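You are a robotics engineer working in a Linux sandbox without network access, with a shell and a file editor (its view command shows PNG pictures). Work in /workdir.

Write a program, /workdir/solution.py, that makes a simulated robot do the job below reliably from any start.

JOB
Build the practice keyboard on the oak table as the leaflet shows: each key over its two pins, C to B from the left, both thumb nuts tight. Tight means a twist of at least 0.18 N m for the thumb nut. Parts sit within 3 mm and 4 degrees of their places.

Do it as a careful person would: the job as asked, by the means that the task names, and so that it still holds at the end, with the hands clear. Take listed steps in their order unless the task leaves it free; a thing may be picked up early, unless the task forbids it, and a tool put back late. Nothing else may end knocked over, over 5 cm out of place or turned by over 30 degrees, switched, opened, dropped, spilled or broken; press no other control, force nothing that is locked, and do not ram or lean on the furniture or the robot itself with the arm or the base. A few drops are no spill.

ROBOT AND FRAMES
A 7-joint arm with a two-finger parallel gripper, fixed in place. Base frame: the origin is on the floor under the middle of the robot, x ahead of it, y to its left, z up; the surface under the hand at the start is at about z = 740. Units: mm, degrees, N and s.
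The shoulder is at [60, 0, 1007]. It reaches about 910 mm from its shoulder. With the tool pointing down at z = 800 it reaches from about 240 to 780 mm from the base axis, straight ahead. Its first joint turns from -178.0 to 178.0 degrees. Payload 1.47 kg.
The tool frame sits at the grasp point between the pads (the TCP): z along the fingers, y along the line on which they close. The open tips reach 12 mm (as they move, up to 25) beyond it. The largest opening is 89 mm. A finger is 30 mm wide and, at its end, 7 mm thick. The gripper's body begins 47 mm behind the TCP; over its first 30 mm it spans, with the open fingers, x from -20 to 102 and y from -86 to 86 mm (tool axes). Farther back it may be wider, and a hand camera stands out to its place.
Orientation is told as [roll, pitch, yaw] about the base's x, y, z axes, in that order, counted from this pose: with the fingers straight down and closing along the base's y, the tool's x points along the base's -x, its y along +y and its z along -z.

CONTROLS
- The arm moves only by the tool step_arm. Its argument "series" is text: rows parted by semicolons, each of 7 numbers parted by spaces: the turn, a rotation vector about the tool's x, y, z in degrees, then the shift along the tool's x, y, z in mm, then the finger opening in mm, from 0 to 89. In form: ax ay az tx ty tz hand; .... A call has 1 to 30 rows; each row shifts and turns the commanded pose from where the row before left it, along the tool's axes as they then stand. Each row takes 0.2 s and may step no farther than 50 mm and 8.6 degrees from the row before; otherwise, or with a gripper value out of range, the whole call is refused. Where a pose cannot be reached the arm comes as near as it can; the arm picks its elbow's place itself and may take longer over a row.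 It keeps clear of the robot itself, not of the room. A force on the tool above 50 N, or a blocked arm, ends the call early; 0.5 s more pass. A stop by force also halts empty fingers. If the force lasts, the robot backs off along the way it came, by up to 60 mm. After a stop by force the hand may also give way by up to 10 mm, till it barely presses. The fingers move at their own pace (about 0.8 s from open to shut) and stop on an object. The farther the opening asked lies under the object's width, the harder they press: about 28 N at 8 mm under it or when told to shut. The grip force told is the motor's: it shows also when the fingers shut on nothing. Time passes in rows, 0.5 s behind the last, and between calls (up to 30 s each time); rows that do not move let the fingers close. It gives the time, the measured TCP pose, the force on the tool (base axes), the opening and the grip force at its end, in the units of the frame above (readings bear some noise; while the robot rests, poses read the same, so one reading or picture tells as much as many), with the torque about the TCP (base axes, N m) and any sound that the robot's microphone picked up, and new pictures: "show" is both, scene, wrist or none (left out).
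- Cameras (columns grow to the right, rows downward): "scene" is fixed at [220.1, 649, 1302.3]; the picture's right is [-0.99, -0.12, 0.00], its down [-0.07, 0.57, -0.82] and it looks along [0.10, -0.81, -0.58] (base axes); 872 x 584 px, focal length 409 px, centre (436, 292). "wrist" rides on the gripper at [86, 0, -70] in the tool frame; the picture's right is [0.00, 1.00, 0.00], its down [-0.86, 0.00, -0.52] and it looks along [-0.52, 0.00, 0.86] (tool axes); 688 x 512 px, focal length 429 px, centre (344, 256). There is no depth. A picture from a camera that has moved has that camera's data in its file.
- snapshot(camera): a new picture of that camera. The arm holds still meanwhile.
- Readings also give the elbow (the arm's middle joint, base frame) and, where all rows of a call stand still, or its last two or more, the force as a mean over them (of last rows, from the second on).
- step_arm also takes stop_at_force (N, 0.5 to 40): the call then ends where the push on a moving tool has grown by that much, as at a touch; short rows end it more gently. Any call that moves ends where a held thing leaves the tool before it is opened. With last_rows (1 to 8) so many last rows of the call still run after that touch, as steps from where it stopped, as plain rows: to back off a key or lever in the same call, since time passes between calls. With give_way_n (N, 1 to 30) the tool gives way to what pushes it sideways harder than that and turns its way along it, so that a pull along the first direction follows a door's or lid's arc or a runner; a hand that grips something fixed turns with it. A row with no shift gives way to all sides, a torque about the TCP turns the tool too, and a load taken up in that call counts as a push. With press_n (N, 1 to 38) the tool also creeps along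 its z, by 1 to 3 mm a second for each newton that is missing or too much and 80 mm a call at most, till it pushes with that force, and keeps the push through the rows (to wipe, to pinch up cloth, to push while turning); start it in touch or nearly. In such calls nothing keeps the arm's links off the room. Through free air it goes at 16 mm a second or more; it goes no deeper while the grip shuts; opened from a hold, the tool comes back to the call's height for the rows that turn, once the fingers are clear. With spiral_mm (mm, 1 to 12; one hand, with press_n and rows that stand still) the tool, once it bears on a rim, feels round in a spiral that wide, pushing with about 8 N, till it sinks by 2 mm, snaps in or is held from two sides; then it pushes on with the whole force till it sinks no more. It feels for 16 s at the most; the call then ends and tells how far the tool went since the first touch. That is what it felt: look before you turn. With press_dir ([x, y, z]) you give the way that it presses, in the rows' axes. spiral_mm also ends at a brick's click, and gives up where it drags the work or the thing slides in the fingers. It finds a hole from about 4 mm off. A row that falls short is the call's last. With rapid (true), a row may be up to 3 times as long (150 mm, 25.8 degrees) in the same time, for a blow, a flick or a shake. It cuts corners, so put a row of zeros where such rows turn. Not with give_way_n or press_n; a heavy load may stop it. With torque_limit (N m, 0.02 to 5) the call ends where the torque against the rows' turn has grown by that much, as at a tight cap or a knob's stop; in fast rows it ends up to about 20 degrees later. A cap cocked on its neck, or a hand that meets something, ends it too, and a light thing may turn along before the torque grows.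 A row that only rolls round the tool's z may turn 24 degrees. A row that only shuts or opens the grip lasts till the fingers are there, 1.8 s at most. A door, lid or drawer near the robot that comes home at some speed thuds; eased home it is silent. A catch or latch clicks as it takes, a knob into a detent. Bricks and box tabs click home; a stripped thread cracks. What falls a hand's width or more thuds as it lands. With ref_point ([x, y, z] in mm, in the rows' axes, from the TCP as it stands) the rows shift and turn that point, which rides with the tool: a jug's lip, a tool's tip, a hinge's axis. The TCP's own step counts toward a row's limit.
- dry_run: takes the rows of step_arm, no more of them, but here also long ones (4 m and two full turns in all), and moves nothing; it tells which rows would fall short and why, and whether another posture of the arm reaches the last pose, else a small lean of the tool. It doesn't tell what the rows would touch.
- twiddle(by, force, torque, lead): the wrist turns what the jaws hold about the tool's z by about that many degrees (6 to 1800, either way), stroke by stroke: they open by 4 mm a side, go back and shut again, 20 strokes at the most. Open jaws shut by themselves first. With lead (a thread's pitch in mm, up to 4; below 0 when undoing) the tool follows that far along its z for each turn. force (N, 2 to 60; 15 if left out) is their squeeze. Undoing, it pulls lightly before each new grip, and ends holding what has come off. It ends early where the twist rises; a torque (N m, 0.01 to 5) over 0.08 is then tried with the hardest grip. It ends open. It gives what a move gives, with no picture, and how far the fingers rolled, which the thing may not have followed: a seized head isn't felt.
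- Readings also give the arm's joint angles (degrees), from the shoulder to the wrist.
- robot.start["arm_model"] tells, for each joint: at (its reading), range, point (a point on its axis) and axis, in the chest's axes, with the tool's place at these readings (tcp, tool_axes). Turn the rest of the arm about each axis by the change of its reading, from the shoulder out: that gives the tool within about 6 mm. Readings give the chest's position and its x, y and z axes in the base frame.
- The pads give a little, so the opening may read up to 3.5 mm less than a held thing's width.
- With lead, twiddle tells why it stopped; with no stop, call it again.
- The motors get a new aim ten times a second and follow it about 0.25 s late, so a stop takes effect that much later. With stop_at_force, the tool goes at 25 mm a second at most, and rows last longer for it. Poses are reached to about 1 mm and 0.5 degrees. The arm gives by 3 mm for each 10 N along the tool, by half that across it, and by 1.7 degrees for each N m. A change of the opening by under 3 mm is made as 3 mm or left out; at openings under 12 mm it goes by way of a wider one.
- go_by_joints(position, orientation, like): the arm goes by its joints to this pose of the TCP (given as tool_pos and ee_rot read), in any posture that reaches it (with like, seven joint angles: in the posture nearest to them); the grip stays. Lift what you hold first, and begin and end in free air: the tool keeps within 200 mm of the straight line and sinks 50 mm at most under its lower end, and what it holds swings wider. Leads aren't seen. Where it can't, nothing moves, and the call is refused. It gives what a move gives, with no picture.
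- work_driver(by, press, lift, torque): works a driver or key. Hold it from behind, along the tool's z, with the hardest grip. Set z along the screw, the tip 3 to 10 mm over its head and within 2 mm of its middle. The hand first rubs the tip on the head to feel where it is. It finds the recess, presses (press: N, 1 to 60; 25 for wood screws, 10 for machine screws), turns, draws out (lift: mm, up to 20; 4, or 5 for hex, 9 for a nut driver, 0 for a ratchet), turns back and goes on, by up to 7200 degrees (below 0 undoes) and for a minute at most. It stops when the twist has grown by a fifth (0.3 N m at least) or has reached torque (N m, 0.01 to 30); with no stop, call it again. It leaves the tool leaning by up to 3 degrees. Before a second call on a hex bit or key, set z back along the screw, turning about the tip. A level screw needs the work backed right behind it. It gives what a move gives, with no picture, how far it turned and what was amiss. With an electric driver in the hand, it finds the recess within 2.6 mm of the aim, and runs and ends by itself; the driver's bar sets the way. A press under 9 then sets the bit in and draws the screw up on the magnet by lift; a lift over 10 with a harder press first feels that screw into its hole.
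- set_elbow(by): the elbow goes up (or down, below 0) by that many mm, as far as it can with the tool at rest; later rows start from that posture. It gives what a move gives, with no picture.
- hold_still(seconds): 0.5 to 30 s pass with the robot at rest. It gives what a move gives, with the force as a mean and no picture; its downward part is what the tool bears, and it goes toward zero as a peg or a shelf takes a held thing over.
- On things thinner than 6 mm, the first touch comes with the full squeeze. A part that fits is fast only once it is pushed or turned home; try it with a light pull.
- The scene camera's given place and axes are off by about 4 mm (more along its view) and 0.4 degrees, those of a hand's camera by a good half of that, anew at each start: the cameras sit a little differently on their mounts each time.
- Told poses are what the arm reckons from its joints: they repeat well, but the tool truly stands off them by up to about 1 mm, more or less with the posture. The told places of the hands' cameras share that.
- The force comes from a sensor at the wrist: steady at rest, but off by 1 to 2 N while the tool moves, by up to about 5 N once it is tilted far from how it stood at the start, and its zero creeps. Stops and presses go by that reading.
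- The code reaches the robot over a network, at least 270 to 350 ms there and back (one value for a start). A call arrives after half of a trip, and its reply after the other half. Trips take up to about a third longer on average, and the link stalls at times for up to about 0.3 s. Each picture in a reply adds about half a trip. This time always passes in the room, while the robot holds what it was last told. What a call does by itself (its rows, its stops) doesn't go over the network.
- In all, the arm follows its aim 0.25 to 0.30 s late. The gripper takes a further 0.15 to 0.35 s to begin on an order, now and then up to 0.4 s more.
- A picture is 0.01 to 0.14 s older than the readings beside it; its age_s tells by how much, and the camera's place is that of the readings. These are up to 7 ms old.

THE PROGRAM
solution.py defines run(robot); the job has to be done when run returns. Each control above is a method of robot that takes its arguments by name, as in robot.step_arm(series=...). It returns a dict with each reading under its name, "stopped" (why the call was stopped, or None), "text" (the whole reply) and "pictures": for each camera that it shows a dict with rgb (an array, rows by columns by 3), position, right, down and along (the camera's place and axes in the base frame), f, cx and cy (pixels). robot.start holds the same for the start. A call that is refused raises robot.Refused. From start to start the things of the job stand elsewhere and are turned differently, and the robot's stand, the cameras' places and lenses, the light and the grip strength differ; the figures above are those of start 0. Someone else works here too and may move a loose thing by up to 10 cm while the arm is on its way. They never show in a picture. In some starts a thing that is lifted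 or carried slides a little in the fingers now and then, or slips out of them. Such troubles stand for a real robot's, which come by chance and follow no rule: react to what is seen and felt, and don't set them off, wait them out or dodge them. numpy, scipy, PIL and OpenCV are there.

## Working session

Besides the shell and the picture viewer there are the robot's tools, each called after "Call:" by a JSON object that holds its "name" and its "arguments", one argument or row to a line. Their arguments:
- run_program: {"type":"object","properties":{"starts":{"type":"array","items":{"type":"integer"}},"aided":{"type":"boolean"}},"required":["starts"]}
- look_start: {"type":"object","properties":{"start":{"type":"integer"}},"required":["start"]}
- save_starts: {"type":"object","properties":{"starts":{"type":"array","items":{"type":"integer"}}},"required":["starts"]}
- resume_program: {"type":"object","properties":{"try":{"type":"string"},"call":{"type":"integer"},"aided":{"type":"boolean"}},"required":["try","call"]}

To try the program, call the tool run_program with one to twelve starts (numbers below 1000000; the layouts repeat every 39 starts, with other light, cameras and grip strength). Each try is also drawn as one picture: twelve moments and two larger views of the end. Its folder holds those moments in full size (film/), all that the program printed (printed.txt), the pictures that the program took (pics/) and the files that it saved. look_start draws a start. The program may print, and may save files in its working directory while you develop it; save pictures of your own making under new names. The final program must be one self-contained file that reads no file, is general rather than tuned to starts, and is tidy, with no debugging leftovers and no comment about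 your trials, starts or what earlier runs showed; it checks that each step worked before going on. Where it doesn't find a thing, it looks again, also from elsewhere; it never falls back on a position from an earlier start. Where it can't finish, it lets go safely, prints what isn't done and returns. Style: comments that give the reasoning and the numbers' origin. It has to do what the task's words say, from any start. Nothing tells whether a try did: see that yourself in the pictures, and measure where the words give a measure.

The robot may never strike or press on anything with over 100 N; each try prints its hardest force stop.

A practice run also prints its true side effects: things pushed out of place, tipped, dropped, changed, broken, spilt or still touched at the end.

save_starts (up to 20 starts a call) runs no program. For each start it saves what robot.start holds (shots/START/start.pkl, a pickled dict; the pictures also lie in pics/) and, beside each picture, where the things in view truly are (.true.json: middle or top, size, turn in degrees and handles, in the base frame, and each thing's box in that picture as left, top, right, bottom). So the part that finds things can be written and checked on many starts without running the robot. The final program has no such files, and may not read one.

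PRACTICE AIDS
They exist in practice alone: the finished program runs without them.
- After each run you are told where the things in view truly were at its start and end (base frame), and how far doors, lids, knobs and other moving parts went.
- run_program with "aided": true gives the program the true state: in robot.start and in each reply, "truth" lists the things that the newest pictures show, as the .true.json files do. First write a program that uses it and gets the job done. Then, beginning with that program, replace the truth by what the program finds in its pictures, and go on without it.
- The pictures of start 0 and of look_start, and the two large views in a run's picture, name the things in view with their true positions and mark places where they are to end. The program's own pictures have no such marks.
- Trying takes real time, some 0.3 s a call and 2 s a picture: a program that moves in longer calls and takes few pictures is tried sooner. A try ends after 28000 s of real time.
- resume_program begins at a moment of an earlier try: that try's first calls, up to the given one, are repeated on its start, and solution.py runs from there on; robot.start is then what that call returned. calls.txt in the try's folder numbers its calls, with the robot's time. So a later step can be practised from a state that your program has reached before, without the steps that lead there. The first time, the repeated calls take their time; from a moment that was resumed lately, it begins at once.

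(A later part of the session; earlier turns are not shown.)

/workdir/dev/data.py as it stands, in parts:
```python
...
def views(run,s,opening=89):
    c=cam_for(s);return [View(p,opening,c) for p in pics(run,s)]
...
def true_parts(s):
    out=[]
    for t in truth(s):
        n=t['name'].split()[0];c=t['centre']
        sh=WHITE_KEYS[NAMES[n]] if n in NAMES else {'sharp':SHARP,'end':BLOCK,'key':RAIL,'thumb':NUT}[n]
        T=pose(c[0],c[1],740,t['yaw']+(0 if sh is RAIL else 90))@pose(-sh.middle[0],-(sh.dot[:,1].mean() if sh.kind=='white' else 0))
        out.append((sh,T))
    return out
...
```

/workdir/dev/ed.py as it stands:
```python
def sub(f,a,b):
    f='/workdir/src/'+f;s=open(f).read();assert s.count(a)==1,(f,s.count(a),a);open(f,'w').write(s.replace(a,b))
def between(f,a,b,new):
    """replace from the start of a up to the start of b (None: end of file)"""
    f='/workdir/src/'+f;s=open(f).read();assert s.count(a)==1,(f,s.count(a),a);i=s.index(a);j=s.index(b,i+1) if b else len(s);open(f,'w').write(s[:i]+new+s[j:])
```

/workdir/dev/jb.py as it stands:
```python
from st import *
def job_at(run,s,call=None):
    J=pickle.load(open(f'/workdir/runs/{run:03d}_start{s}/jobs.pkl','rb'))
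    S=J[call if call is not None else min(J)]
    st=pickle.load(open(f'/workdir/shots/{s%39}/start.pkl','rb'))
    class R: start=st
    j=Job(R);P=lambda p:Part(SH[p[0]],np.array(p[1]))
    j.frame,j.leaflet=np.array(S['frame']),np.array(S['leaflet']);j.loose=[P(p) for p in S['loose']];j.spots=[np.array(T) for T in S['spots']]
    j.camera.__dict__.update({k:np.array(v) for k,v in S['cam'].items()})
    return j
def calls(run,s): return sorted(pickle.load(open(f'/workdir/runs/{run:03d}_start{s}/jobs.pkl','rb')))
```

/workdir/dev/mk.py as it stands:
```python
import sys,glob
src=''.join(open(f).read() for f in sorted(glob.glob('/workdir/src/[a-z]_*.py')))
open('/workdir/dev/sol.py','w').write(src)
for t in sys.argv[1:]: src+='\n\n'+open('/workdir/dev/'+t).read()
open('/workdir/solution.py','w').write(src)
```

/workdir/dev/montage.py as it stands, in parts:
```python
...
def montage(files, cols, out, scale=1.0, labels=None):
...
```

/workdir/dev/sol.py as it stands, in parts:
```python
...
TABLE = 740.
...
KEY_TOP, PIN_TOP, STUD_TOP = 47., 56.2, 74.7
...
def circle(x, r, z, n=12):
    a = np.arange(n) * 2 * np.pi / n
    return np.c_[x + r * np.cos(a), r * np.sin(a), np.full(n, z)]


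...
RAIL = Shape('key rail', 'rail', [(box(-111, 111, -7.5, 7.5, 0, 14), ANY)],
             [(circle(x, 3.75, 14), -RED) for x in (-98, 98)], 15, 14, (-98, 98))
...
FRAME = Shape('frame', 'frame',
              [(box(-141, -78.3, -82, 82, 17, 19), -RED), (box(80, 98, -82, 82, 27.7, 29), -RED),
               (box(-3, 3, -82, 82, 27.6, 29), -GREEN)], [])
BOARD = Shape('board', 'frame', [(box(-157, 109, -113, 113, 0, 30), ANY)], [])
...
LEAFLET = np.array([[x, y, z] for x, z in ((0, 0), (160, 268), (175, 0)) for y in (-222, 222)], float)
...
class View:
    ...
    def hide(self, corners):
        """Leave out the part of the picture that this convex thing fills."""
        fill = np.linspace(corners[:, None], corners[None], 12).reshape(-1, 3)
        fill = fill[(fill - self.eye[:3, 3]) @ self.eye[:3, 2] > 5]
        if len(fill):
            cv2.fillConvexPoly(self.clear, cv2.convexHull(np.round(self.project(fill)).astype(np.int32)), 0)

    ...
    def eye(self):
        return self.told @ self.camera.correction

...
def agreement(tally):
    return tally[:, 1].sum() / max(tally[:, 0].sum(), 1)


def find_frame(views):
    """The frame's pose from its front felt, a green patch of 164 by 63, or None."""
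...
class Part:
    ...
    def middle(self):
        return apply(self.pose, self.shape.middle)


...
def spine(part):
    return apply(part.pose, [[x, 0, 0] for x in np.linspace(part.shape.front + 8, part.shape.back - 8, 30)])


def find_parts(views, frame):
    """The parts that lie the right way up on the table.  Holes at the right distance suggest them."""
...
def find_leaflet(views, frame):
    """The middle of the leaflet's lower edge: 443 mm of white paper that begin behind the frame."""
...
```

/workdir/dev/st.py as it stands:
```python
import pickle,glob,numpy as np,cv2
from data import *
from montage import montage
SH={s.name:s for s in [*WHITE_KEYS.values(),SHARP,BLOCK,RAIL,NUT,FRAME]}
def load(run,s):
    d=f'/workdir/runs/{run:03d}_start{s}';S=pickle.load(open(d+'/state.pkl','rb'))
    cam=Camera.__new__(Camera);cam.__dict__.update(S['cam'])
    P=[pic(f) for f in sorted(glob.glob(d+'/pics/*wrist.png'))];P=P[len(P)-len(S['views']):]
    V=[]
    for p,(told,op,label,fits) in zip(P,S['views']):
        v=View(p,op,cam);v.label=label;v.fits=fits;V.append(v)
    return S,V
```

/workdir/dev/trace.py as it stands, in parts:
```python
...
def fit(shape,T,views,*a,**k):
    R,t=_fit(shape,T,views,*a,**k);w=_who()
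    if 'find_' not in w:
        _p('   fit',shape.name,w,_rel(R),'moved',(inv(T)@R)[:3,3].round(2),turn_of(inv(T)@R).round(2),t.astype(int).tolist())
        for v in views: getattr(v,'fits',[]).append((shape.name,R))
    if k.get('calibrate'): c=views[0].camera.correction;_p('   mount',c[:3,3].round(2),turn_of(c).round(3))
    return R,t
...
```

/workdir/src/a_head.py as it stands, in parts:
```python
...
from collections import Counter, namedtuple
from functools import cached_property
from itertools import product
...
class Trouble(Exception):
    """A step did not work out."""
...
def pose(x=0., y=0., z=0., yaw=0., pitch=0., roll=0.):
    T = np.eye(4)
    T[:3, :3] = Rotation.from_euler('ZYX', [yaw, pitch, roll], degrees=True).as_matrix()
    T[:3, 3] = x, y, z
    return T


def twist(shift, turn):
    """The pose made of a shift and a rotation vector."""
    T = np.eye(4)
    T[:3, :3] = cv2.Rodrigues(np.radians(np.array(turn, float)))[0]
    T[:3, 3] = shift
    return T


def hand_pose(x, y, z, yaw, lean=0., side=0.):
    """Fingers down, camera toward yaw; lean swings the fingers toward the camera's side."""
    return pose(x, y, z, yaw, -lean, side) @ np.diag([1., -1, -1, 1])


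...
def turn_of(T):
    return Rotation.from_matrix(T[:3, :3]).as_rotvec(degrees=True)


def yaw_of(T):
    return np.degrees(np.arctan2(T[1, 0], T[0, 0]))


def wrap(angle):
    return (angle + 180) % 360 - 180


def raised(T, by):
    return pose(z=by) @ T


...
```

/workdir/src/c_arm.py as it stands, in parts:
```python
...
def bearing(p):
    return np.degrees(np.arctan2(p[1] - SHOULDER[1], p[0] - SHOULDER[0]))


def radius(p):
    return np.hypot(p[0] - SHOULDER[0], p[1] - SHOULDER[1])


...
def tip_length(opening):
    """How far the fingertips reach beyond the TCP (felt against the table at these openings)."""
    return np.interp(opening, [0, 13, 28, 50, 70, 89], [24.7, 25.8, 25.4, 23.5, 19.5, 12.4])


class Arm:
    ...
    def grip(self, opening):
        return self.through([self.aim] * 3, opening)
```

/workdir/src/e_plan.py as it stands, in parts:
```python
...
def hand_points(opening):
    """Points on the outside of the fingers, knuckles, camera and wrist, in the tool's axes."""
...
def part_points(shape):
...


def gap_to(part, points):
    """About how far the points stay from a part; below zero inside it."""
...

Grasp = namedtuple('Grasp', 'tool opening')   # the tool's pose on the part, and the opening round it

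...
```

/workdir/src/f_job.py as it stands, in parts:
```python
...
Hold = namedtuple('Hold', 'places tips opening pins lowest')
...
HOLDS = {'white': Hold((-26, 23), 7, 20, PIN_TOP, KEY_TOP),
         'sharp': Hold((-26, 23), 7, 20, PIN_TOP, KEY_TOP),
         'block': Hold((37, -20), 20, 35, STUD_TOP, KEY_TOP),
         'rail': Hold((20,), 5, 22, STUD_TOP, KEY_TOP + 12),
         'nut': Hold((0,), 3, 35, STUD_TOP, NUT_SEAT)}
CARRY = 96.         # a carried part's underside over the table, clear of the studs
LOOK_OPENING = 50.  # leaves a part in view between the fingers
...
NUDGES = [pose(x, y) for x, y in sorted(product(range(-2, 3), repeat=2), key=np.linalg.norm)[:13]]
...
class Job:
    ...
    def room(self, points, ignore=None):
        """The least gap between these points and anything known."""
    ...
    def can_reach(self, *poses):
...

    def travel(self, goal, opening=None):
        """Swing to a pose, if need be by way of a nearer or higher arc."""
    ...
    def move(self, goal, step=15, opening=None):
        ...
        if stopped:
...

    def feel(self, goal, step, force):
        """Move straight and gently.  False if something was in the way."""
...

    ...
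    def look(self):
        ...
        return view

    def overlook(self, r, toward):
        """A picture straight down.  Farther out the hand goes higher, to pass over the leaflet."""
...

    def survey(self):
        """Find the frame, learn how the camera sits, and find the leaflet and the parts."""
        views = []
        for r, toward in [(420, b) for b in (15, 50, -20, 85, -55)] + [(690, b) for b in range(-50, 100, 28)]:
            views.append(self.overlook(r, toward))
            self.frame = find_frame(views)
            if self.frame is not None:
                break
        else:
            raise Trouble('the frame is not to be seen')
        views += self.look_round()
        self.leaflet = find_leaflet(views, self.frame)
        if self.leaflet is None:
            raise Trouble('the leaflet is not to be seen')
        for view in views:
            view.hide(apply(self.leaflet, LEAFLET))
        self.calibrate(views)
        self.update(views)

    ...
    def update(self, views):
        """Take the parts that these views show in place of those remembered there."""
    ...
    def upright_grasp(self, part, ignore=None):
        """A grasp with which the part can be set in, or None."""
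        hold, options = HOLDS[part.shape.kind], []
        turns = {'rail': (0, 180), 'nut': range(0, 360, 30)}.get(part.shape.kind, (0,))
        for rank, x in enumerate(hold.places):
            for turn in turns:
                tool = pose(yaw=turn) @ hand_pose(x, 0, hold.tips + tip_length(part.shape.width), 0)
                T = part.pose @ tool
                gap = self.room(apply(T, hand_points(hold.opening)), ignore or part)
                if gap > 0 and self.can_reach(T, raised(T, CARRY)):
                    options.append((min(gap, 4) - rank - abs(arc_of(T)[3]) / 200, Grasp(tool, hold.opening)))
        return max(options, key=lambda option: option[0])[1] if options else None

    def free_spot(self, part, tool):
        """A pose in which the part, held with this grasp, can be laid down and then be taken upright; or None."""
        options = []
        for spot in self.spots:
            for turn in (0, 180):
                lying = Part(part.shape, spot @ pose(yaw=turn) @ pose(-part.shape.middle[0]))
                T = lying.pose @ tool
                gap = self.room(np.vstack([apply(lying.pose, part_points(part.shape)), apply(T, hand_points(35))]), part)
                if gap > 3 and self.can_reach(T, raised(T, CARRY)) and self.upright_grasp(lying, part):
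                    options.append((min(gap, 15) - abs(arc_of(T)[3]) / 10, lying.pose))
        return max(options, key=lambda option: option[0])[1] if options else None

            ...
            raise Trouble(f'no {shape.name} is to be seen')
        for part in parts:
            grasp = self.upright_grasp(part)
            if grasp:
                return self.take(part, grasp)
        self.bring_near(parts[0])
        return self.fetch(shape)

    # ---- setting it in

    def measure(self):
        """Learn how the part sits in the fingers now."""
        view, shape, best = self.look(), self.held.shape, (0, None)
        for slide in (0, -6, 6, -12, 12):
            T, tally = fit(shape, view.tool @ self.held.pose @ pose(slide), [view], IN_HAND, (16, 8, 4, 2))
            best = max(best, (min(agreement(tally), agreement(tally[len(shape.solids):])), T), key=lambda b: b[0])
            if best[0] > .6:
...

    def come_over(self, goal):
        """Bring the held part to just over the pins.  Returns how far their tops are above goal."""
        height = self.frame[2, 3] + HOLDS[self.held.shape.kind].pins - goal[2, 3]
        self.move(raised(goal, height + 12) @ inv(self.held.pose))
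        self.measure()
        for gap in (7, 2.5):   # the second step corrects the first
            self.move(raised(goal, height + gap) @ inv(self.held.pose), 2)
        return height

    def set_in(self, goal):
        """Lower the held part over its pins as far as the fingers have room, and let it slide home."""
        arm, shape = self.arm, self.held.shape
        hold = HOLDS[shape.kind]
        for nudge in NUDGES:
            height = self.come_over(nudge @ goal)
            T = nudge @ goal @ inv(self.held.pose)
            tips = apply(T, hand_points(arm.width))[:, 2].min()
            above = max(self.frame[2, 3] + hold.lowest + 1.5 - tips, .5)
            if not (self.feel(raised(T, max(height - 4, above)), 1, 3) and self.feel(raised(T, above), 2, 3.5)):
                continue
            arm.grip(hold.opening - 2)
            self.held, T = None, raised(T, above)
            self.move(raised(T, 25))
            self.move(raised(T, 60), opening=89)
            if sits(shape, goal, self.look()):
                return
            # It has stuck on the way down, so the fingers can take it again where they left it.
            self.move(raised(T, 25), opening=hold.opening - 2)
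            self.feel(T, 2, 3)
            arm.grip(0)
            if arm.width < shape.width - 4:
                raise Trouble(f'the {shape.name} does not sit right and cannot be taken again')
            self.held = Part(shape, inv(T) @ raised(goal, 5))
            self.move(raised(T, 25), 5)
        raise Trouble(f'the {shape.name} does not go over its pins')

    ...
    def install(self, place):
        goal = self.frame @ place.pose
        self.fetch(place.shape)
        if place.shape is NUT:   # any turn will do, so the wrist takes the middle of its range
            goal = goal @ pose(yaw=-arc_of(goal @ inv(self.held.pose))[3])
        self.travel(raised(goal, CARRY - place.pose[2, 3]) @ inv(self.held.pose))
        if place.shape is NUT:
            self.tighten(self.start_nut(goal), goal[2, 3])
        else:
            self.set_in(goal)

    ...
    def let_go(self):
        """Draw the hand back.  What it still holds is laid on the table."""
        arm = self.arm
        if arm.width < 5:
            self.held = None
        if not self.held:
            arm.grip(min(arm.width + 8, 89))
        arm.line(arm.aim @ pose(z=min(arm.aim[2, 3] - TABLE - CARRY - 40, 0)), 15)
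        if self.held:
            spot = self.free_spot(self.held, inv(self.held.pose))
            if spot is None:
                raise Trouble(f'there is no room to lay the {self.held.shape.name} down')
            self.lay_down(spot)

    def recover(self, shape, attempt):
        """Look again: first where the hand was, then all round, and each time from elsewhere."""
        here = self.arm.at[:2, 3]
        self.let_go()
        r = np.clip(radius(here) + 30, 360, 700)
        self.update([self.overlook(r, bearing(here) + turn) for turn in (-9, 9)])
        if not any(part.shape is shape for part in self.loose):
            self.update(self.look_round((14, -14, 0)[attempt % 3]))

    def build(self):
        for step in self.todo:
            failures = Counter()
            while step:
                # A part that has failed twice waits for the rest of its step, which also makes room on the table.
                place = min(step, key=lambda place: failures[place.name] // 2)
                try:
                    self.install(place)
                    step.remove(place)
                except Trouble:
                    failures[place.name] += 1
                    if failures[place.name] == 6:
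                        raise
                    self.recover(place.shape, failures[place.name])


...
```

View /workdir/runs/016_start6/film.png

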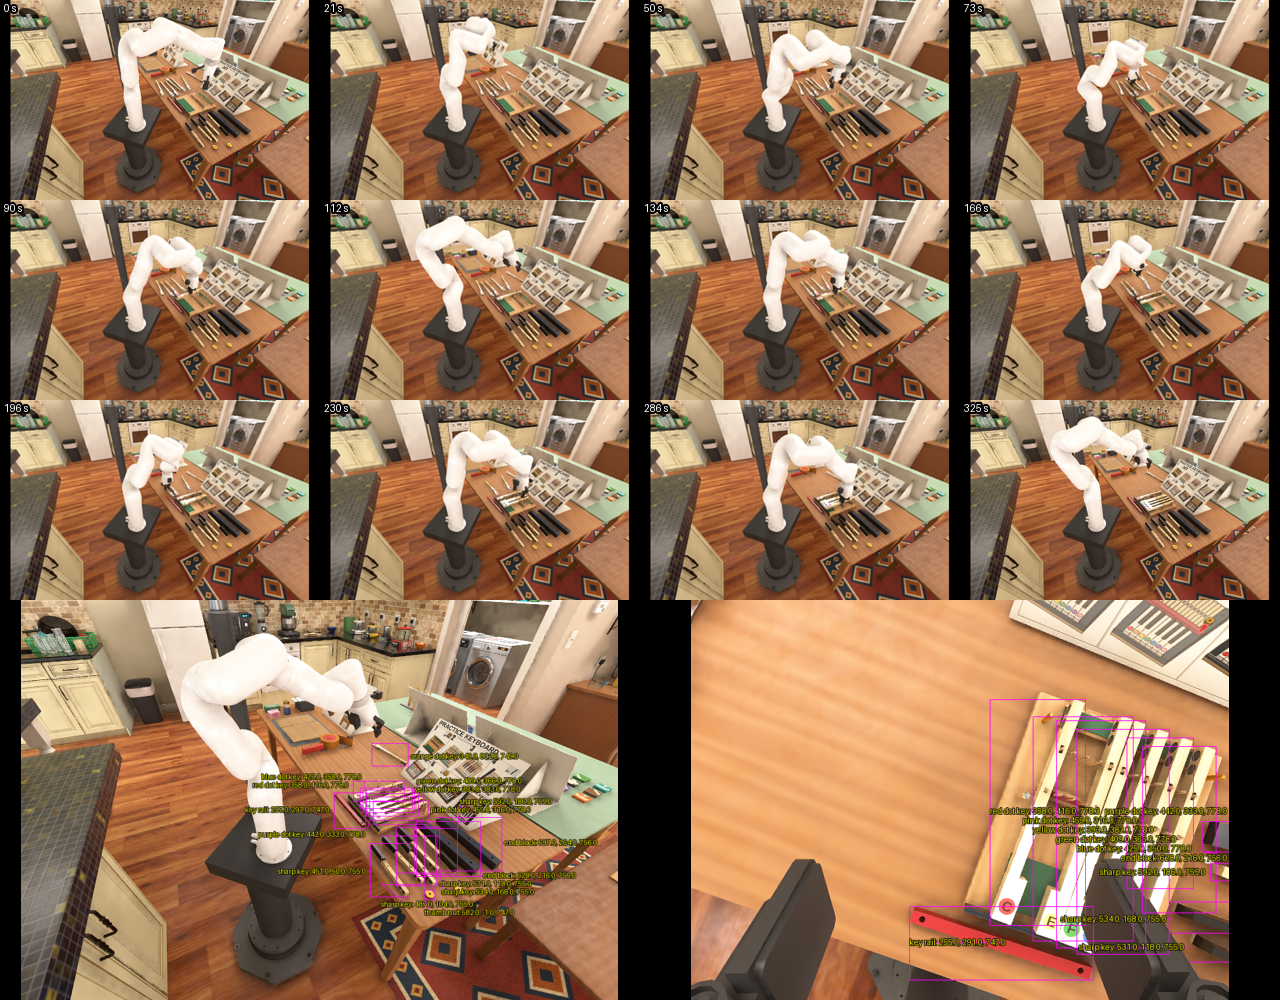

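```bash
cd /workdir/dev; cat > e8.py <<'E'
from ed import *
between('e_plan.py',"Grasp = namedtuple(",None,'''def blend(start, end):
    """Poses along the straight way, at most 10 mm and 3 degrees apart."""
    shift, turn = end[:3, 3] - start[:3, 3], turn_of(inv(start) @ end)
    n = int(max(np.linalg.norm(shift) / 10, np.linalg.norm(turn) / 3)) + 1
    return [twist(shift * k / n, (0, 0, 0)) @ start @ twist((0, 0, 0), turn * k / n) for k in range(1, n + 1)]


# The tool's pose on the part, the part's width there, the opening round it, and the hand's sideways lean.
Grasp = namedtuple('Grasp', 'tool width opening side', defaults=[0])


@cache
def any_grasps(shape):
    """Grasps that will do to move a part, the upright ones near its middle first.

    Leaning the hand adds up to 150 mm of reach.  Beyond 30 degrees sideways the upper finger would miss a key.
    """
    options = []
    for corners, _ in shape.solids:
        (front, right, bottom), (back, left, top) = corners.min(0), corners.max(0)
        edges = [np.linspace([front, y, top], [back, y, top], int(back - front)) for y in (right, left)]
        for x, turn, lean, side in product(np.linspace(front + 11, back - 11, int(back - front) // 30 + 1),
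                                           (0, 180), (0, 15, 30, 45), range(-30, 31, 5)):
            # Leaning sideways, the fingers straddle the part's upper 9 mm.
            opening = (left - right) * np.cos(np.radians(side)) + 9 * np.sin(np.radians(abs(side))) + 8
            tool = pose(x, (left + right) / 2, top - 4.5, roll=side) @ hand_pose(0, 0, 0, turn, lean)
            fingers = hand_points(opening)
            tool = tool @ pose(z=(apply(tool, fingers)[:, 2].min() - max(1.5, top - 20)) / -tool[2, 2])
            # Both pads have to cover 10 mm of a top edge.
            covered = min(((abs(p[:, 0]) < 15) & (p[:, 2] < tip_length(opening) - 2.5)).sum()
                          for p in (apply(inv(tool), edge) for edge in edges))
            if covered >= 10 and gap_to(Part(shape, np.eye(4)), apply(tool, fingers)) > 1:
                options.append((3 * abs(side) + lean + abs(x) / 3, Grasp(tool, left - right, opening, side)))
    return [grasp for _, grasp in sorted(options, key=lambda option: option[0])]


''')
sub('a_head.py','import cached_property','import cache, cached_property')
sub('f_job.py',"Grasp(tool, hold.opening)))","Grasp(tool, part.shape.width, hold.opening)))")
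sub('f_job.py',"Hold((37, -20),","Hold((37,),")
between('f_job.py',"    def free_spot(","    # ---- setting it in",'''    def free_spots(self, part, tool):
        """Poses in which the part, held with this grasp, can be laid down and then be taken upright."""
        for spot, turn in product(self.spots, (0, 180)):
            lying = Part(part.shape, spot @ pose(yaw=turn) @ pose(-part.shape.middle[0]))
            T = lying.pose @ tool
            gap = self.room(np.vstack([apply(lying.pose, part_points(part.shape)), apply(T, hand_points(35))]), part)
            if gap > 3 and self.can_reach(T, raised(T, CARRY)) and self.upright_grasp(lying, part):
                yield lying.pose

    def take(self, part, grasp):
        """Look closely and grip."""
        arm, shape = self.arm, part.shape
        self.travel(part.pose @ grasp.tool @ pose(z=-CARRY), LOOK_OPENING)
        seen, tally = fit(shape, part.pose, [self.look()], reaches=(12, 6, 3, 1.5))
        if agreement(tally) < .6 or agreement(tally[len(shape.solids):]) < .4:
            raise Trouble(f'the {shape.name} is not where it was')
        part.pose = seen
        T = part.pose @ grasp.tool
        self.move(T @ pose(z=-50), opening=grasp.opening)
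        self.move(T @ pose(z=-36))
        if not self.feel(T, 3, 5) and np.linalg.norm((arm.at - T)[:3, 3]) > 3:
            raise Trouble(f'the fingers met something at the {shape.name}')
        arm.grip(0)
        if not grasp.width - 4 < arm.width < grasp.opening - 2:
            raise Trouble(f'the {shape.name} is not in the fingers')
        self.loose.remove(part)
        if shape.kind in ('white', 'sharp', 'block'):
            self.spots.append(part.pose @ pose(shape.middle[0]))
        self.held = Part(shape, inv(grasp.tool))

    def lift(self):
        self.move(raised(self.arm.aim, 40))
        self.move(self.arm.aim @ pose(z=40 - CARRY))

    def put_down(self, place):
        """Lower the held part the last few millimetres on to the table, and leave it."""
        arm = self.arm
        self.feel(raised(place, -2) @ inv(self.held.pose), 2, 3)
        arm.grip(arm.width + 8)
        self.loose.append(Part(self.held.shape, place))
        self.held = None
        self.move(arm.aim @ pose(z=-CARRY))

    def lay_down(self, place):
        """Carry the held part to this place on the table."""
        T = place @ inv(self.held.pose)
        self.travel(raised(T, CARRY))
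        self.move(raised(T, 25))
        self.put_down(place)

    def plan_drag(self, part):
        """A grasp, a place from which the part can be taken upright, and the tool's way there; or None."""
        outline_points = part_points(part.shape)
        for grasp in any_grasps(part.shape):
            T, hand = part.pose @ grasp.tool, hand_points(grasp.opening)
            if not self.can_reach(T, raised(T, 4), T @ pose(z=-CARRY)) or self.room(apply(T, hand), part) < 1:
                continue
            # The pads may have tipped the part by all their lean or by none of it; half is taken back.
            level = pose(roll=-grasp.side / 2) @ grasp.tool
            body = np.vstack([hand, apply(inv(grasp.tool), outline_points)])
            needed = min(5, self.room(apply(T, body), part) - 1)
            for place in sorted(self.free_spots(part, level), key=lambda P: abs(P - part.pose)[:2, 3].sum()):
                way = blend(raised(T, 4), raised(place @ level, 4))
                if abs(wrap(yaw_of(place) - yaw_of(part.pose))) < 60 and self.can_reach(*way[::4]) \\
                        and self.room(np.array([apply(step, body) for step in way]), part) > needed:
                    return grasp, place, level
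        return None

    def bring_near(self, part):
        """Draw a part that cannot be taken upright over the table to a spot where it can."""
        plan = self.plan_drag(part)
        if plan is None:
            raise Trouble(f'the {part.shape.name} cannot be reached')
        grasp, place, level = plan
        self.take(part, grasp)
        self.move(raised(self.arm.aim, 4))
        if not self.feel(raised(place @ level, 4), 10, 8):
            raise Trouble(f'the {part.shape.name} met something on its way')
        self.held.pose = inv(level)
        self.put_down(place)
        self.look_at(place[:2, 3])

    def at_hand(self, shape):
        """The nearest part of this shape that can be taken upright, with the grasp; or None."""
        for part in sorted(self.loose, key=lambda part: radius(part.middle)):
            grasp = part.shape is shape and self.upright_grasp(part)
            if grasp:
                return part, grasp
        return None

    def fetch(self, shape):
        """End with a part of this shape upright in the fingers."""
        parts = [part for part in self.loose if part.shape is shape]
        if parts and not self.at_hand(shape):
            self.bring_near(min(parts, key=lambda part: radius(part.middle)))
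        choice = self.at_hand(shape)
        if choice is None:
            raise Trouble(f'no {shape.name} lies ready')
        self.take(*choice)
        self.lift()

''')
sub('f_job.py','''        self.move(raised(goal, height + 12) @ inv(self.held.pose))
        self.measure()
        for gap in (7, 2.5):   # the second step corrects the first
''','''        self.move(self.measuring_pose(goal))
        self.measure()
        self.move(raised(goal, height + 14) @ inv(self.held.pose))
        for gap in (7, 2.5):   # each step corrects the one before
''')
sub('f_job.py','''    def come_over(self, goal):''','''    def measuring_pose(self, goal):
        """High over goal, and askew, so that no edge on the frame can be taken for one of the held part."""
        return raised(goal, TABLE + CARRY - goal[2, 3]) @ inv(self.held.pose) @ pose(yaw=12)

    def come_over(self, goal):''')
sub('f_job.py',"self.travel(raised(goal, CARRY - place.pose[2, 3]) @ inv(self.held.pose))","self.travel(self.measuring_pose(goal))")
sub('f_job.py','''        for nudge in NUDGES:
            height = self.come_over(nudge @ goal)
            T = nudge @ goal @ inv(self.held.pose)
            tips = apply(T, hand_points(arm.width))[:, 2].min()
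            above = max(self.frame[2, 3] + hold.lowest + 1.5 - tips, .5)
''','''        for nudge in NUDGES:
            height = self.come_over(nudge @ goal)
            T = nudge @ goal @ inv(self.held.pose)
            x, _, z = apply(inv(self.frame) @ T, hand_points(arm.width)).T
            # Where the part has slid, the fingers may come down over a row of pins.
            over_pins = np.minimum(abs(x), abs(x - 47)) < 5
            above = max((np.where(over_pins, max(PIN_TOP, hold.lowest), hold.lowest) + 1.5 - z).max(), .5)
''')
sub('f_job.py','''        height = self.frame[2, 3] + HOLDS[self.held.shape.kind].pins - goal[2, 3]
''','''        height = self.frame[2, 3] + HOLDS[self.held.shape.kind].pins - goal[2, 3]
        if self.arm.aim[2, 3] < self.measuring_pose(goal)[2, 3] - 5:
            self.move(raised(self.arm.aim, self.measuring_pose(goal)[2, 3] - self.arm.aim[2, 3]), 8)
''')
sub('f_job.py','''    def survey(self):''','''    def look_at(self, point):
        """Renew what is known of the table round a point."""
        r = np.clip(radius(point) + 30, 360, 700)
        self.update([self.overlook(r, bearing(point) + turn) for turn in (-9, 9)])

    def survey(self):''')
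sub('f_job.py','''            spot = self.free_spot(self.held, inv(self.held.pose))
''','''            spot = next(self.free_spots(self.held, inv(self.held.pose)), None)
''')
between('f_job.py',"        r = np.clip(radius(here) + 30","        if not any(part.shape is shape","        self.look_at(here)\n")
between('f_job.py',"                # A part that has failed twice","                try:",'''                # What is out of easy reach or has failed twice waits for the rest of its step, which makes room.
                place = min(step, key=lambda place: (failures[place.name] // 2, not self.at_hand(place.shape)))
''')
sub('f_job.py','''                    self.recover(place.shape, failures[place.name])
''','''                    for _ in range(3):
                        with suppress(Trouble):
                            self.recover(place.shape, failures[place.name])
                            break
''')
sub('a_head.py','from functools','from contextlib import suppress\nfrom functools')
E
python e8.py; python mk.py trace.py; cat > plan39.py <<'E'
from jb import *
import time,sys
def job_true(s):
    st=pickle.load(open(f'/workdir/shots/{s%39}/start.pkl','rb'))
    class R: start=st
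    j=Job(R);j.loose=[Part(sh,T) for sh,T in true_parts(s)]
    r=[p for p in j.loose if p.shape is RAIL][0]
    F=[r.pose@pose(yaw=a)@pose(199.4) for a in (90,-90)];j.frame=max(F,key=lambda T:radius(T[:2,3]));j.leaflet=j.frame@pose(178)
    return j
if __name__=='__main__':
  for s in (map(int,sys.argv[1:]) if sys.argv[1:] else range(39)):
    j=job_true(s);out=[];t=time.time()
    for step in j.todo:
        while step:
            pl=min(step,key=lambda p:not j.at_hand(p.shape));step.remove(pl)
            c=j.at_hand(pl.shape)
            if c: p=c[0]
            else:
                ps=[p for p in j.loose if p.shape is pl.shape]
                if not ps: continue
                p=min(ps,key=lambda p:radius(p.middle));plan=j.plan_drag(p)
                if plan is None: out.append(f'{pl.name} FAIL')
                else:
                    g,P,l=plan;out.append(f'{pl.name}: x{g.tool[0,3]:.0f} lean{np.degrees(np.arcsin(abs(g.tool[0,2]))):.0f} side{g.side} d{np.linalg.norm((P-p.pose)[:2,3]):.0f} turn{wrap(yaw_of(P)-yaw_of(p.pose)):.0f};')
            j.loose.remove(p)
            if p.shape.kind in('white','sharp','block'): j.spots.append(p.pose@pose(p.shape.middle[0]))
    if out: print(s,*out,'%.0fs'%(time.time()-t))
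E
python plan39.py
```

```text
0 D key: x1 lean0 side5 d123 turn18; 1s
1 D key: x26 lean15 side-5 d74 turn10; 0s
6 D key FAIL right end block: x-10 lean0 side0 d84 turn1; 1s
7 D key: x1 lean0 side-5 d88 turn-7; right end block FAIL 10s
9 D key FAIL right end block: x-10 lean0 side0 d68 turn-3; 4s
11 D key: x11 lean30 side0 d141 turn59; 0s
12 D key FAIL 4s
13 D key FAIL A key: x1 lean0 side-5 d73 turn5; 5s
14 D key: x-35 lean15 side25 d397 turn-40; right end block: x-10 lean0 side-5 d337 turn14; 1s
15 D key: x41 lean30 side0 d158 turn36; 0s
17 D key FAIL A key: x-34 lean15 side-5 d61 turn-4; left end block: x-10 lean0 side0 d49 turn6; right end block: x-38 lean0 side10 d124 turn4; 1s
18 D key FAIL A key: x1 lean0 side-5 d69 turn-1; right end block: x-10 lean0 side5 d64 turn4; 10s
20 right end block: x-10 lean0 side-5 d99 turn-19; 0s
21 right end block: x-66 lean0 side0 d139 turn-37; 1s
23 D key: x1 lean0 side-5 d72 turn-4; right end block: x19 lean0 side10 d109 turn-4; 1s
26 D key: x36 lean15 side5 d121 turn7; 0s
27 D key: x1 lean0 side-10 d46 turn0; right end block: x-13 lean15 side0 d92 turn-10; 1s
28 D key FAIL 2s
29 D key FAIL 4s
33 D key: x96 lean15 side10 d133 turn21; right end block FAIL 3s
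35 right end block FAIL 20s
36 D key FAIL A key: x-9 lean30 side0 d87 turn7; right end block: x48 lean0 side5 d276 turn24; 7s
```

```bash
cd /workdir/dev; cat > plot.py <<'E'
from plan39 import *
def plot(j,extra=[],pts=[],sc=.42):
    im=np.full((int(1250*sc),int(1000*sc),3),255,np.uint8)
    f=lambda P:np.round(np.c_[(P[:,0]+150)*sc,(1000-P[:,1])*sc]).astype(np.int32)
    def dr(p,c):
        for s,_ in p.shape.solids: cv2.polylines(im,[cv2.convexHull(f(apply(p.pose,s)))],True,c,1,cv2.LINE_AA)
    for p in j.loose: dr(p,(0,0,0))
    dr(Part(BOARD,j.frame),(0,120,0))
    cv2.polylines(im,[cv2.convexHull(f(apply(j.leaflet,LEAFLET)))],True,(255,0,0),1)
    for p in extra: dr(p,(0,0,255))
    for r in (210,712,835): cv2.circle(im,tuple(f(np.array([[60,0]]))[0].tolist()),int(r*sc),(180,180,180),1)
    for P in pts:
        for a in f(P): cv2.circle(im,tuple(a.tolist()),1,(255,0,255),-1)
    return im
if __name__=='__main__':
    ims=[]
    for s in (6,7,9,12,13,35):
        j=job_true(s)
        try:
            k=job_at(16,s);print(s,(inv(k.frame)@j.frame)[:3,3].round(),yaw_of(inv(k.frame)@j.frame),(inv(k.frame)@k.leaflet)[:3,3].round(),yaw_of(inv(k.frame)@k.leaflet))
        except Exception: pass
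        ims.append(plot(j))
    for s in (11,17,19,33,36):
        j=job_true(s);k=job_at(16,s);print(s,(inv(k.frame)@j.frame)[:3,3].round(),yaw_of(inv(k.frame)@j.frame).round(1),(inv(k.frame)@k.leaflet)[:3,3].round(),yaw_of(inv(k.frame)@k.leaflet))
    montage(ims,3,'/workdir/view/a.png',labels=[6,7,9,12,13,35])
E
python plot.py
```

```text
6 [14. 63.  0.] 2.0395418217349177 [177. -30.   0.] -1.7986540369444302
11 [13. -1.  1.] -2.0 [173. -26.   1.] -0.9451494212146929
17 [-3. 32.  0.] 3.0 [203.  74.   0.] -6.056483750103746
19 [ 0. -0. -0.] -0.1 [172.   5.  -0.] 0.8485241525740488
33 [  0. -40.   1.] -1.1 [179.  36.   1.] -1.3454473348784453
36 [ -3. -32.   0.] -10.0 [201.  92.   0.] 1.0802237974426663
```

View /workdir/view/a.png

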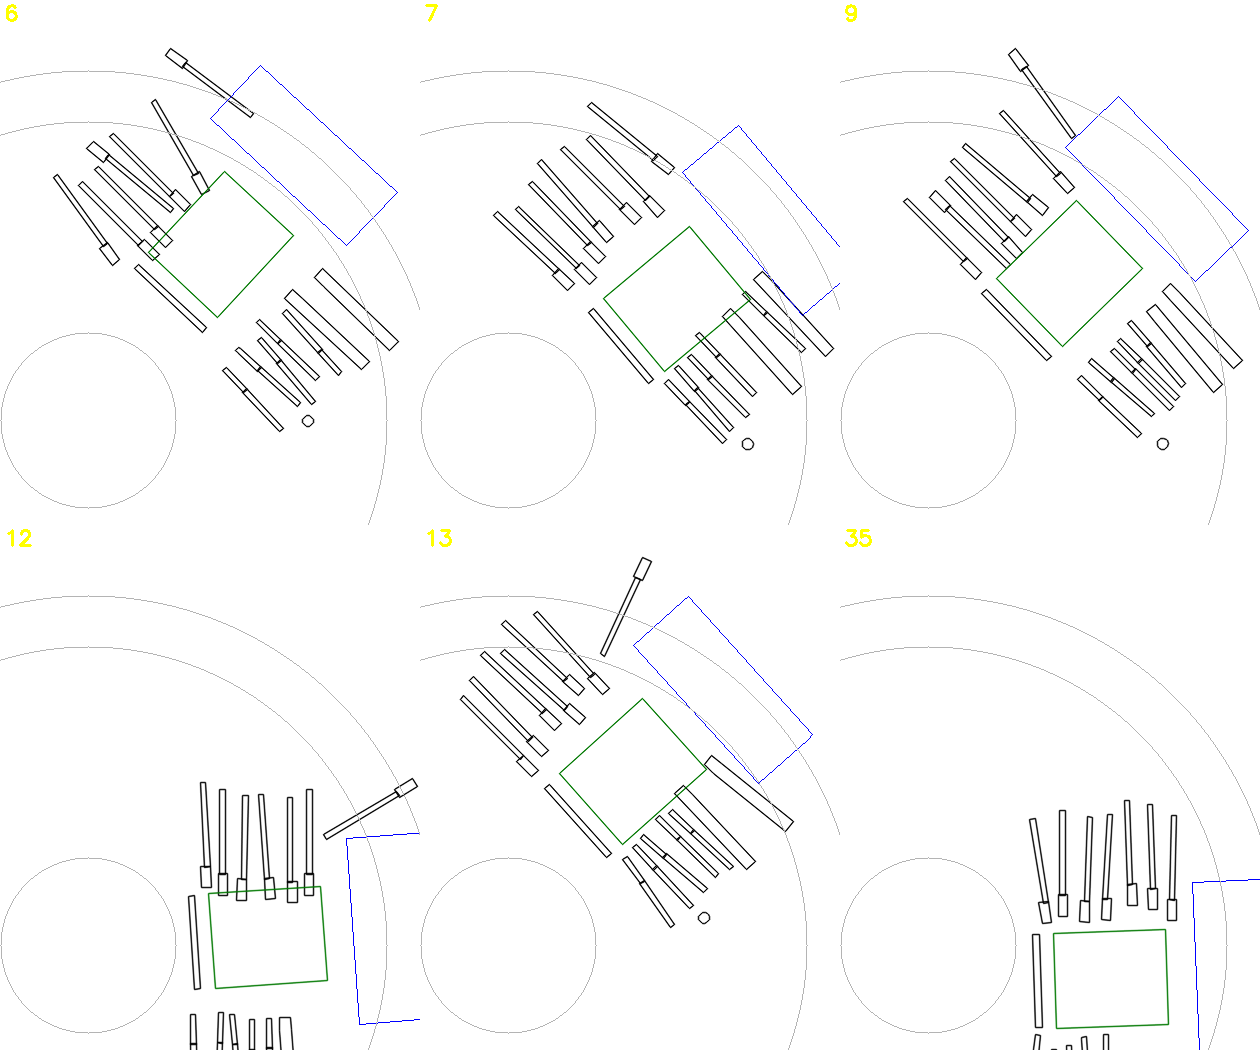

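```bash
cd /workdir/dev; cat > e9.py <<'E'
from ed import *
between('f_job.py',"    def plan_drag(","    def at_hand(",'''    def plan_shift(self, part):
        """How to get a part to a spot where it can be taken upright: a grasp, the spot, and whether to drag it."""
        carry, places = None, self.free_spots(part)
        for grasp in any_grasps(part.shape) if places else ():
            T, hand = part.pose @ grasp.tool, hand_points(grasp.opening)
            if self.room(apply(T, hand), part) < 1 or not self.can_reach(T, raised(T, 40), T @ pose(z=-CARRY)):
                continue
            body = np.vstack([hand, apply(inv(grasp.tool), part_points(part.shape))])
            needed = min(5, self.room(apply(T, body), part) - 1)
            for place in places:
                end = place @ grasp.eased
                if self.room(apply(end, hand), part) < 3 or not self.can_reach(end, raised(end, CARRY)):
                    continue
                # Drawn over the table it cannot fall; but turned far, its end would sweep unknown ground.
                way = blend(raised(T, 4), raised(end, 4))
                if abs(wrap(yaw_of(place) - yaw_of(part.pose))) < 45 and self.can_reach(*way[::4]) \\
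                        and self.room(np.array([apply(step, body) for step in way]), part) > needed:
                    return grasp, place, True
                carry = carry or (grasp, place, False)
            if carry:
                break
        return carry

    def shift(self, part):
        """Move a part that cannot be taken upright to a spot where it can."""
        plan = self.plan_shift(part)
        if plan is None:
            raise Trouble(f'the {part.shape.name} cannot be reached')
        grasp, place, drag = plan
        self.take(part, grasp)
        self.held.pose = inv(grasp.eased)
        if drag:
            self.move(raised(self.arm.aim, 4))
            if not self.feel(raised(place @ grasp.eased, 4), 10, 8):
                raise Trouble(f'the {part.shape.name} met something on its way')
            self.put_down(place)
        else:
            self.lift()
            self.lay_down(place)
        self.look_at(place[:2, 3])

''')
between('f_job.py',"    def free_spots(","    def take(",'''    def free_spots(self, part):
        """Poses in which the part can lie on the table and be taken upright, the nearest first."""
        places = [spot @ pose(yaw=turn) @ pose(-part.shape.middle[0]) for spot in self.spots for turn in (0, 180)]
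        places = [T for T in places if self.room(apply(T, part_points(part.shape)), part) > 3
                  and self.upright_grasp(Part(part.shape, T), part)]
        return sorted(places, key=lambda T: np.linalg.norm(spine(Part(part.shape, T)) - spine(part)))

''')
sub('f_job.py',"self.bring_near(min","self.shift(min")
sub('f_job.py','''            spot = next(self.free_spots(self.held, inv(self.held.pose)), None)
            if spot is None:
                raise Trouble(f'there is no room to lay the {self.held.shape.name} down')
            self.lay_down(spot)
''','''            for place in self.free_spots(Part(self.held.shape, arm.at @ self.held.pose)):
                T = place @ inv(self.held.pose)
                if self.room(apply(T, hand_points(arm.width + 8))) > 1 and self.can_reach(T, raised(T, CARRY)):
                    return self.lay_down(place)
            raise Trouble(f'there is no room to lay the {self.held.shape.name} down')
''')
between('e_plan.py',"# The tool's pose on the part","@cache",'''class Grasp(namedtuple('Grasp', 'tool width opening side', defaults=[0])):
    """The tool's pose on a part, the part's width there, the opening round it, and the hand's sideways lean."""

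    @property
    def eased(self):
        """The pose for letting go.  The pads tip a part by all their lean or by none of it; half is taken back."""
        return pose(roll=-self.side / 2) @ self.tool


''')
E
python e9.py; python mk.py trace.py; cat dtest.py | head -20
```

```text
from data import *
from montage import *
import time,sys
ims=[]
for s in S7:
  V=views(7,s);F=find_frame(V);F,_=fit(FRAME,F,V,reaches=(6,3,1.5),calibrate=True)
  t=time.time();L=find_leaflet(V,F);[v.hide(apply(L,LEAFLET)) for v in V];P=find_parts(V,F);tr=true_parts(s);msg=[];errs=[]
  for p in P:
    m=[(sh,T) for sh,T in tr if np.linalg.norm(Part(sh,T).middle-p.middle)<9 and sh is p.shape and (sh in(NUT,RAIL) or abs(wrap(yaw_of(T)-yaw_of(p.pose)))<3)]
    if m: tr=[x for x in tr if x[1] is not m[0][1]];errs.append(np.linalg.norm(Part(*m[0]).middle-p.middle))
    else: msg.append(f'+{p.shape.name}{p.middle[:2].round()} {p.score:.2f}')
  Lf=inv(F)@L
  print(s,'%.1fs'%(time.time()-t),'err %.1f'%max(errs),'minscore',[(p.shape.name,round(float(p.score),2)) for p in sorted(P,key=lambda p:p.score)[:3]],msg,'MISS',[sh.name for sh,T in tr],'leaf',Lf[:2,3].round(),round(yaw_of(Lf)))
  c,_=mosaic(V,grid(F@pose(z=10),np.arange(420,-300,-2.),np.arange(600,-600,-2.)));im=c[...,::-1].astype(np.uint8).copy()
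  px=lambda X:tuple(int(k) for k in ((np.array([600,420])-apply(inv(F),X)[1::-1])/2))
  cv2.line(im,px(apply(L,[0,-221,0])),px(apply(L,[0,221,0])),(0,0,255),2)
  for p in P: cv2.line(im,px(spine(p)[0]),px(spine(p)[-1]),(255,0,255),2)
  ims.append(im)
montage(ims,3,'../view/m1.png',1,S7)
```

```bash
cd /workdir/dev; cat > frames.py <<'E'
# collect measured frame, leaflet and parts per layout
from jb import *
import os,re
D=pickle.load(open('frames.pkl','rb')) if os.path.exists('frames.pkl') else {}
for s in S7:
  if s in D: continue
  V=views(7,s);F=find_frame(V);F,_=fit(FRAME,F,V,reaches=(6,3,1.5),calibrate=True)
  L=find_leaflet(V,F);[v.hide(apply(L,LEAFLET)) for v in V];P=find_parts(V,F)
  D[s]=(F,L,[(p.shape.name,p.pose) for p in P])
for f in sorted(glob.glob('/workdir/runs/*/jobs.pkl')):
    run,s=map(int,re.findall(r'(\d+)_start(\d+)',f)[0]);J=pickle.load(open(f,'rb'))
    if J and min(J)<60 and s%39 not in D:
        S=J[min(J)];D[s%39]=(np.array(S['frame']),np.array(S['leaflet']),[(n,np.array(T)) for n,T in S['loose']])
pickle.dump(D,open('frames.pkl','wb'));print(sorted(D))
E
python frames.py; python - <<'E'
s=open('/workdir/dev/plan39.py').read()
a=s.index("    j=Job(R)");b=s.index("    return j")
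s=s[:a]+"    j=Job(R);j.frame,j.leaflet,P=FR[s];j.loose=[Part(SH[n],T) for n,T in P]\n"+s[b:]
s=s.replace("def job_true","FR=pickle.load(open('frames.pkl','rb'))\ndef job_true").replace("range(39)","sorted(FR)").replace("plan_drag","plan_shift").replace("f'{pl.name}: x","f'{pl.name}: {\"drag\" if l else \"carry\"} x")
open('/workdir/dev/plan39.py','w').write(s)
E
python plan39.py
```

```text
[1, 3, 6, 9, 11, 12, 14, 17, 19, 24, 30, 33, 36]
1 D key: drag x-3 lean15 side0 d75 turn10; 1s
6 D key: drag x61 lean0 side30 d259 turn-8; right end block: drag x-10 lean0 side0 d83 turn0; 1s
9 D key: drag x96 lean15 side5 d218 turn15; right end block: drag x-10 lean0 side0 d68 turn-3; 1s
12 D key: carry x31 lean0 side0 d153 turn59; 0s
14 D key: drag x-29 lean0 side30 d263 turn-43; right end block: drag x-10 lean0 side-5 d124 turn12; 1s
17 D key: carry x-59 lean0 side-30 d133 turn-7; A key: drag x1 lean0 side-15 d61 turn-4; left end block: drag x-10 lean0 side0 d50 turn6; right end block: drag x-38 lean0 side10 d125 turn4; 1s
33 D key: drag x67 lean15 side15 d133 turn21; right end block: carry x32 lean45 side0 d225 turn-103; right thumb nut: drag x-7 lean15 side0 d176 turn-45; 1s
36 D key: carry x-5 lean15 side-20 d151 turn-1; A key: drag x-9 lean30 side0 d88 turn6; right end block: drag x-10 lean0 side10 d106 turn26; 1s
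```

```bash
cd /workdir/dev; cat > e9.py <<'E'
from ed import *
sub('f_job.py',"not self.at_hand(place.shape)))","self.distance(place.shape)))")
sub('f_job.py',"    def fetch(self, shape):",'''    def distance(self, shape):
        """Zero for a part that lies ready; else how far out the nearest of its shape is."""
        if self.at_hand(shape):
            return 0
        return min((radius(part.middle) for part in self.loose if part.shape is shape), default=np.inf)

    def fetch(self, shape):''')
E
python e9.py; sed -i 's/key=lambda p:not j.at_hand(p.shape)/key=lambda p:j.distance(p.shape)/' plan39.py; python mk.py trace.py; python plan39.py 17 36 33
```

```text
17 A key: drag x1 lean0 side-15 d61 turn-4; D key: drag x-59 lean0 side-30 d133 turn-7; left end block: drag x-10 lean0 side0 d50 turn6; right end block: drag x-38 lean0 side10 d125 turn4; 1s
36 A key: drag x-9 lean30 side0 d88 turn6; D key: drag x-5 lean15 side-20 d151 turn-1; right end block: drag x-10 lean0 side10 d106 turn26; 1s
33 D key: drag x67 lean15 side15 d133 turn21; right end block: carry x32 lean45 side0 d225 turn-103; right thumb nut: drag x-7 lean15 side0 d176 turn-45; 1s
```

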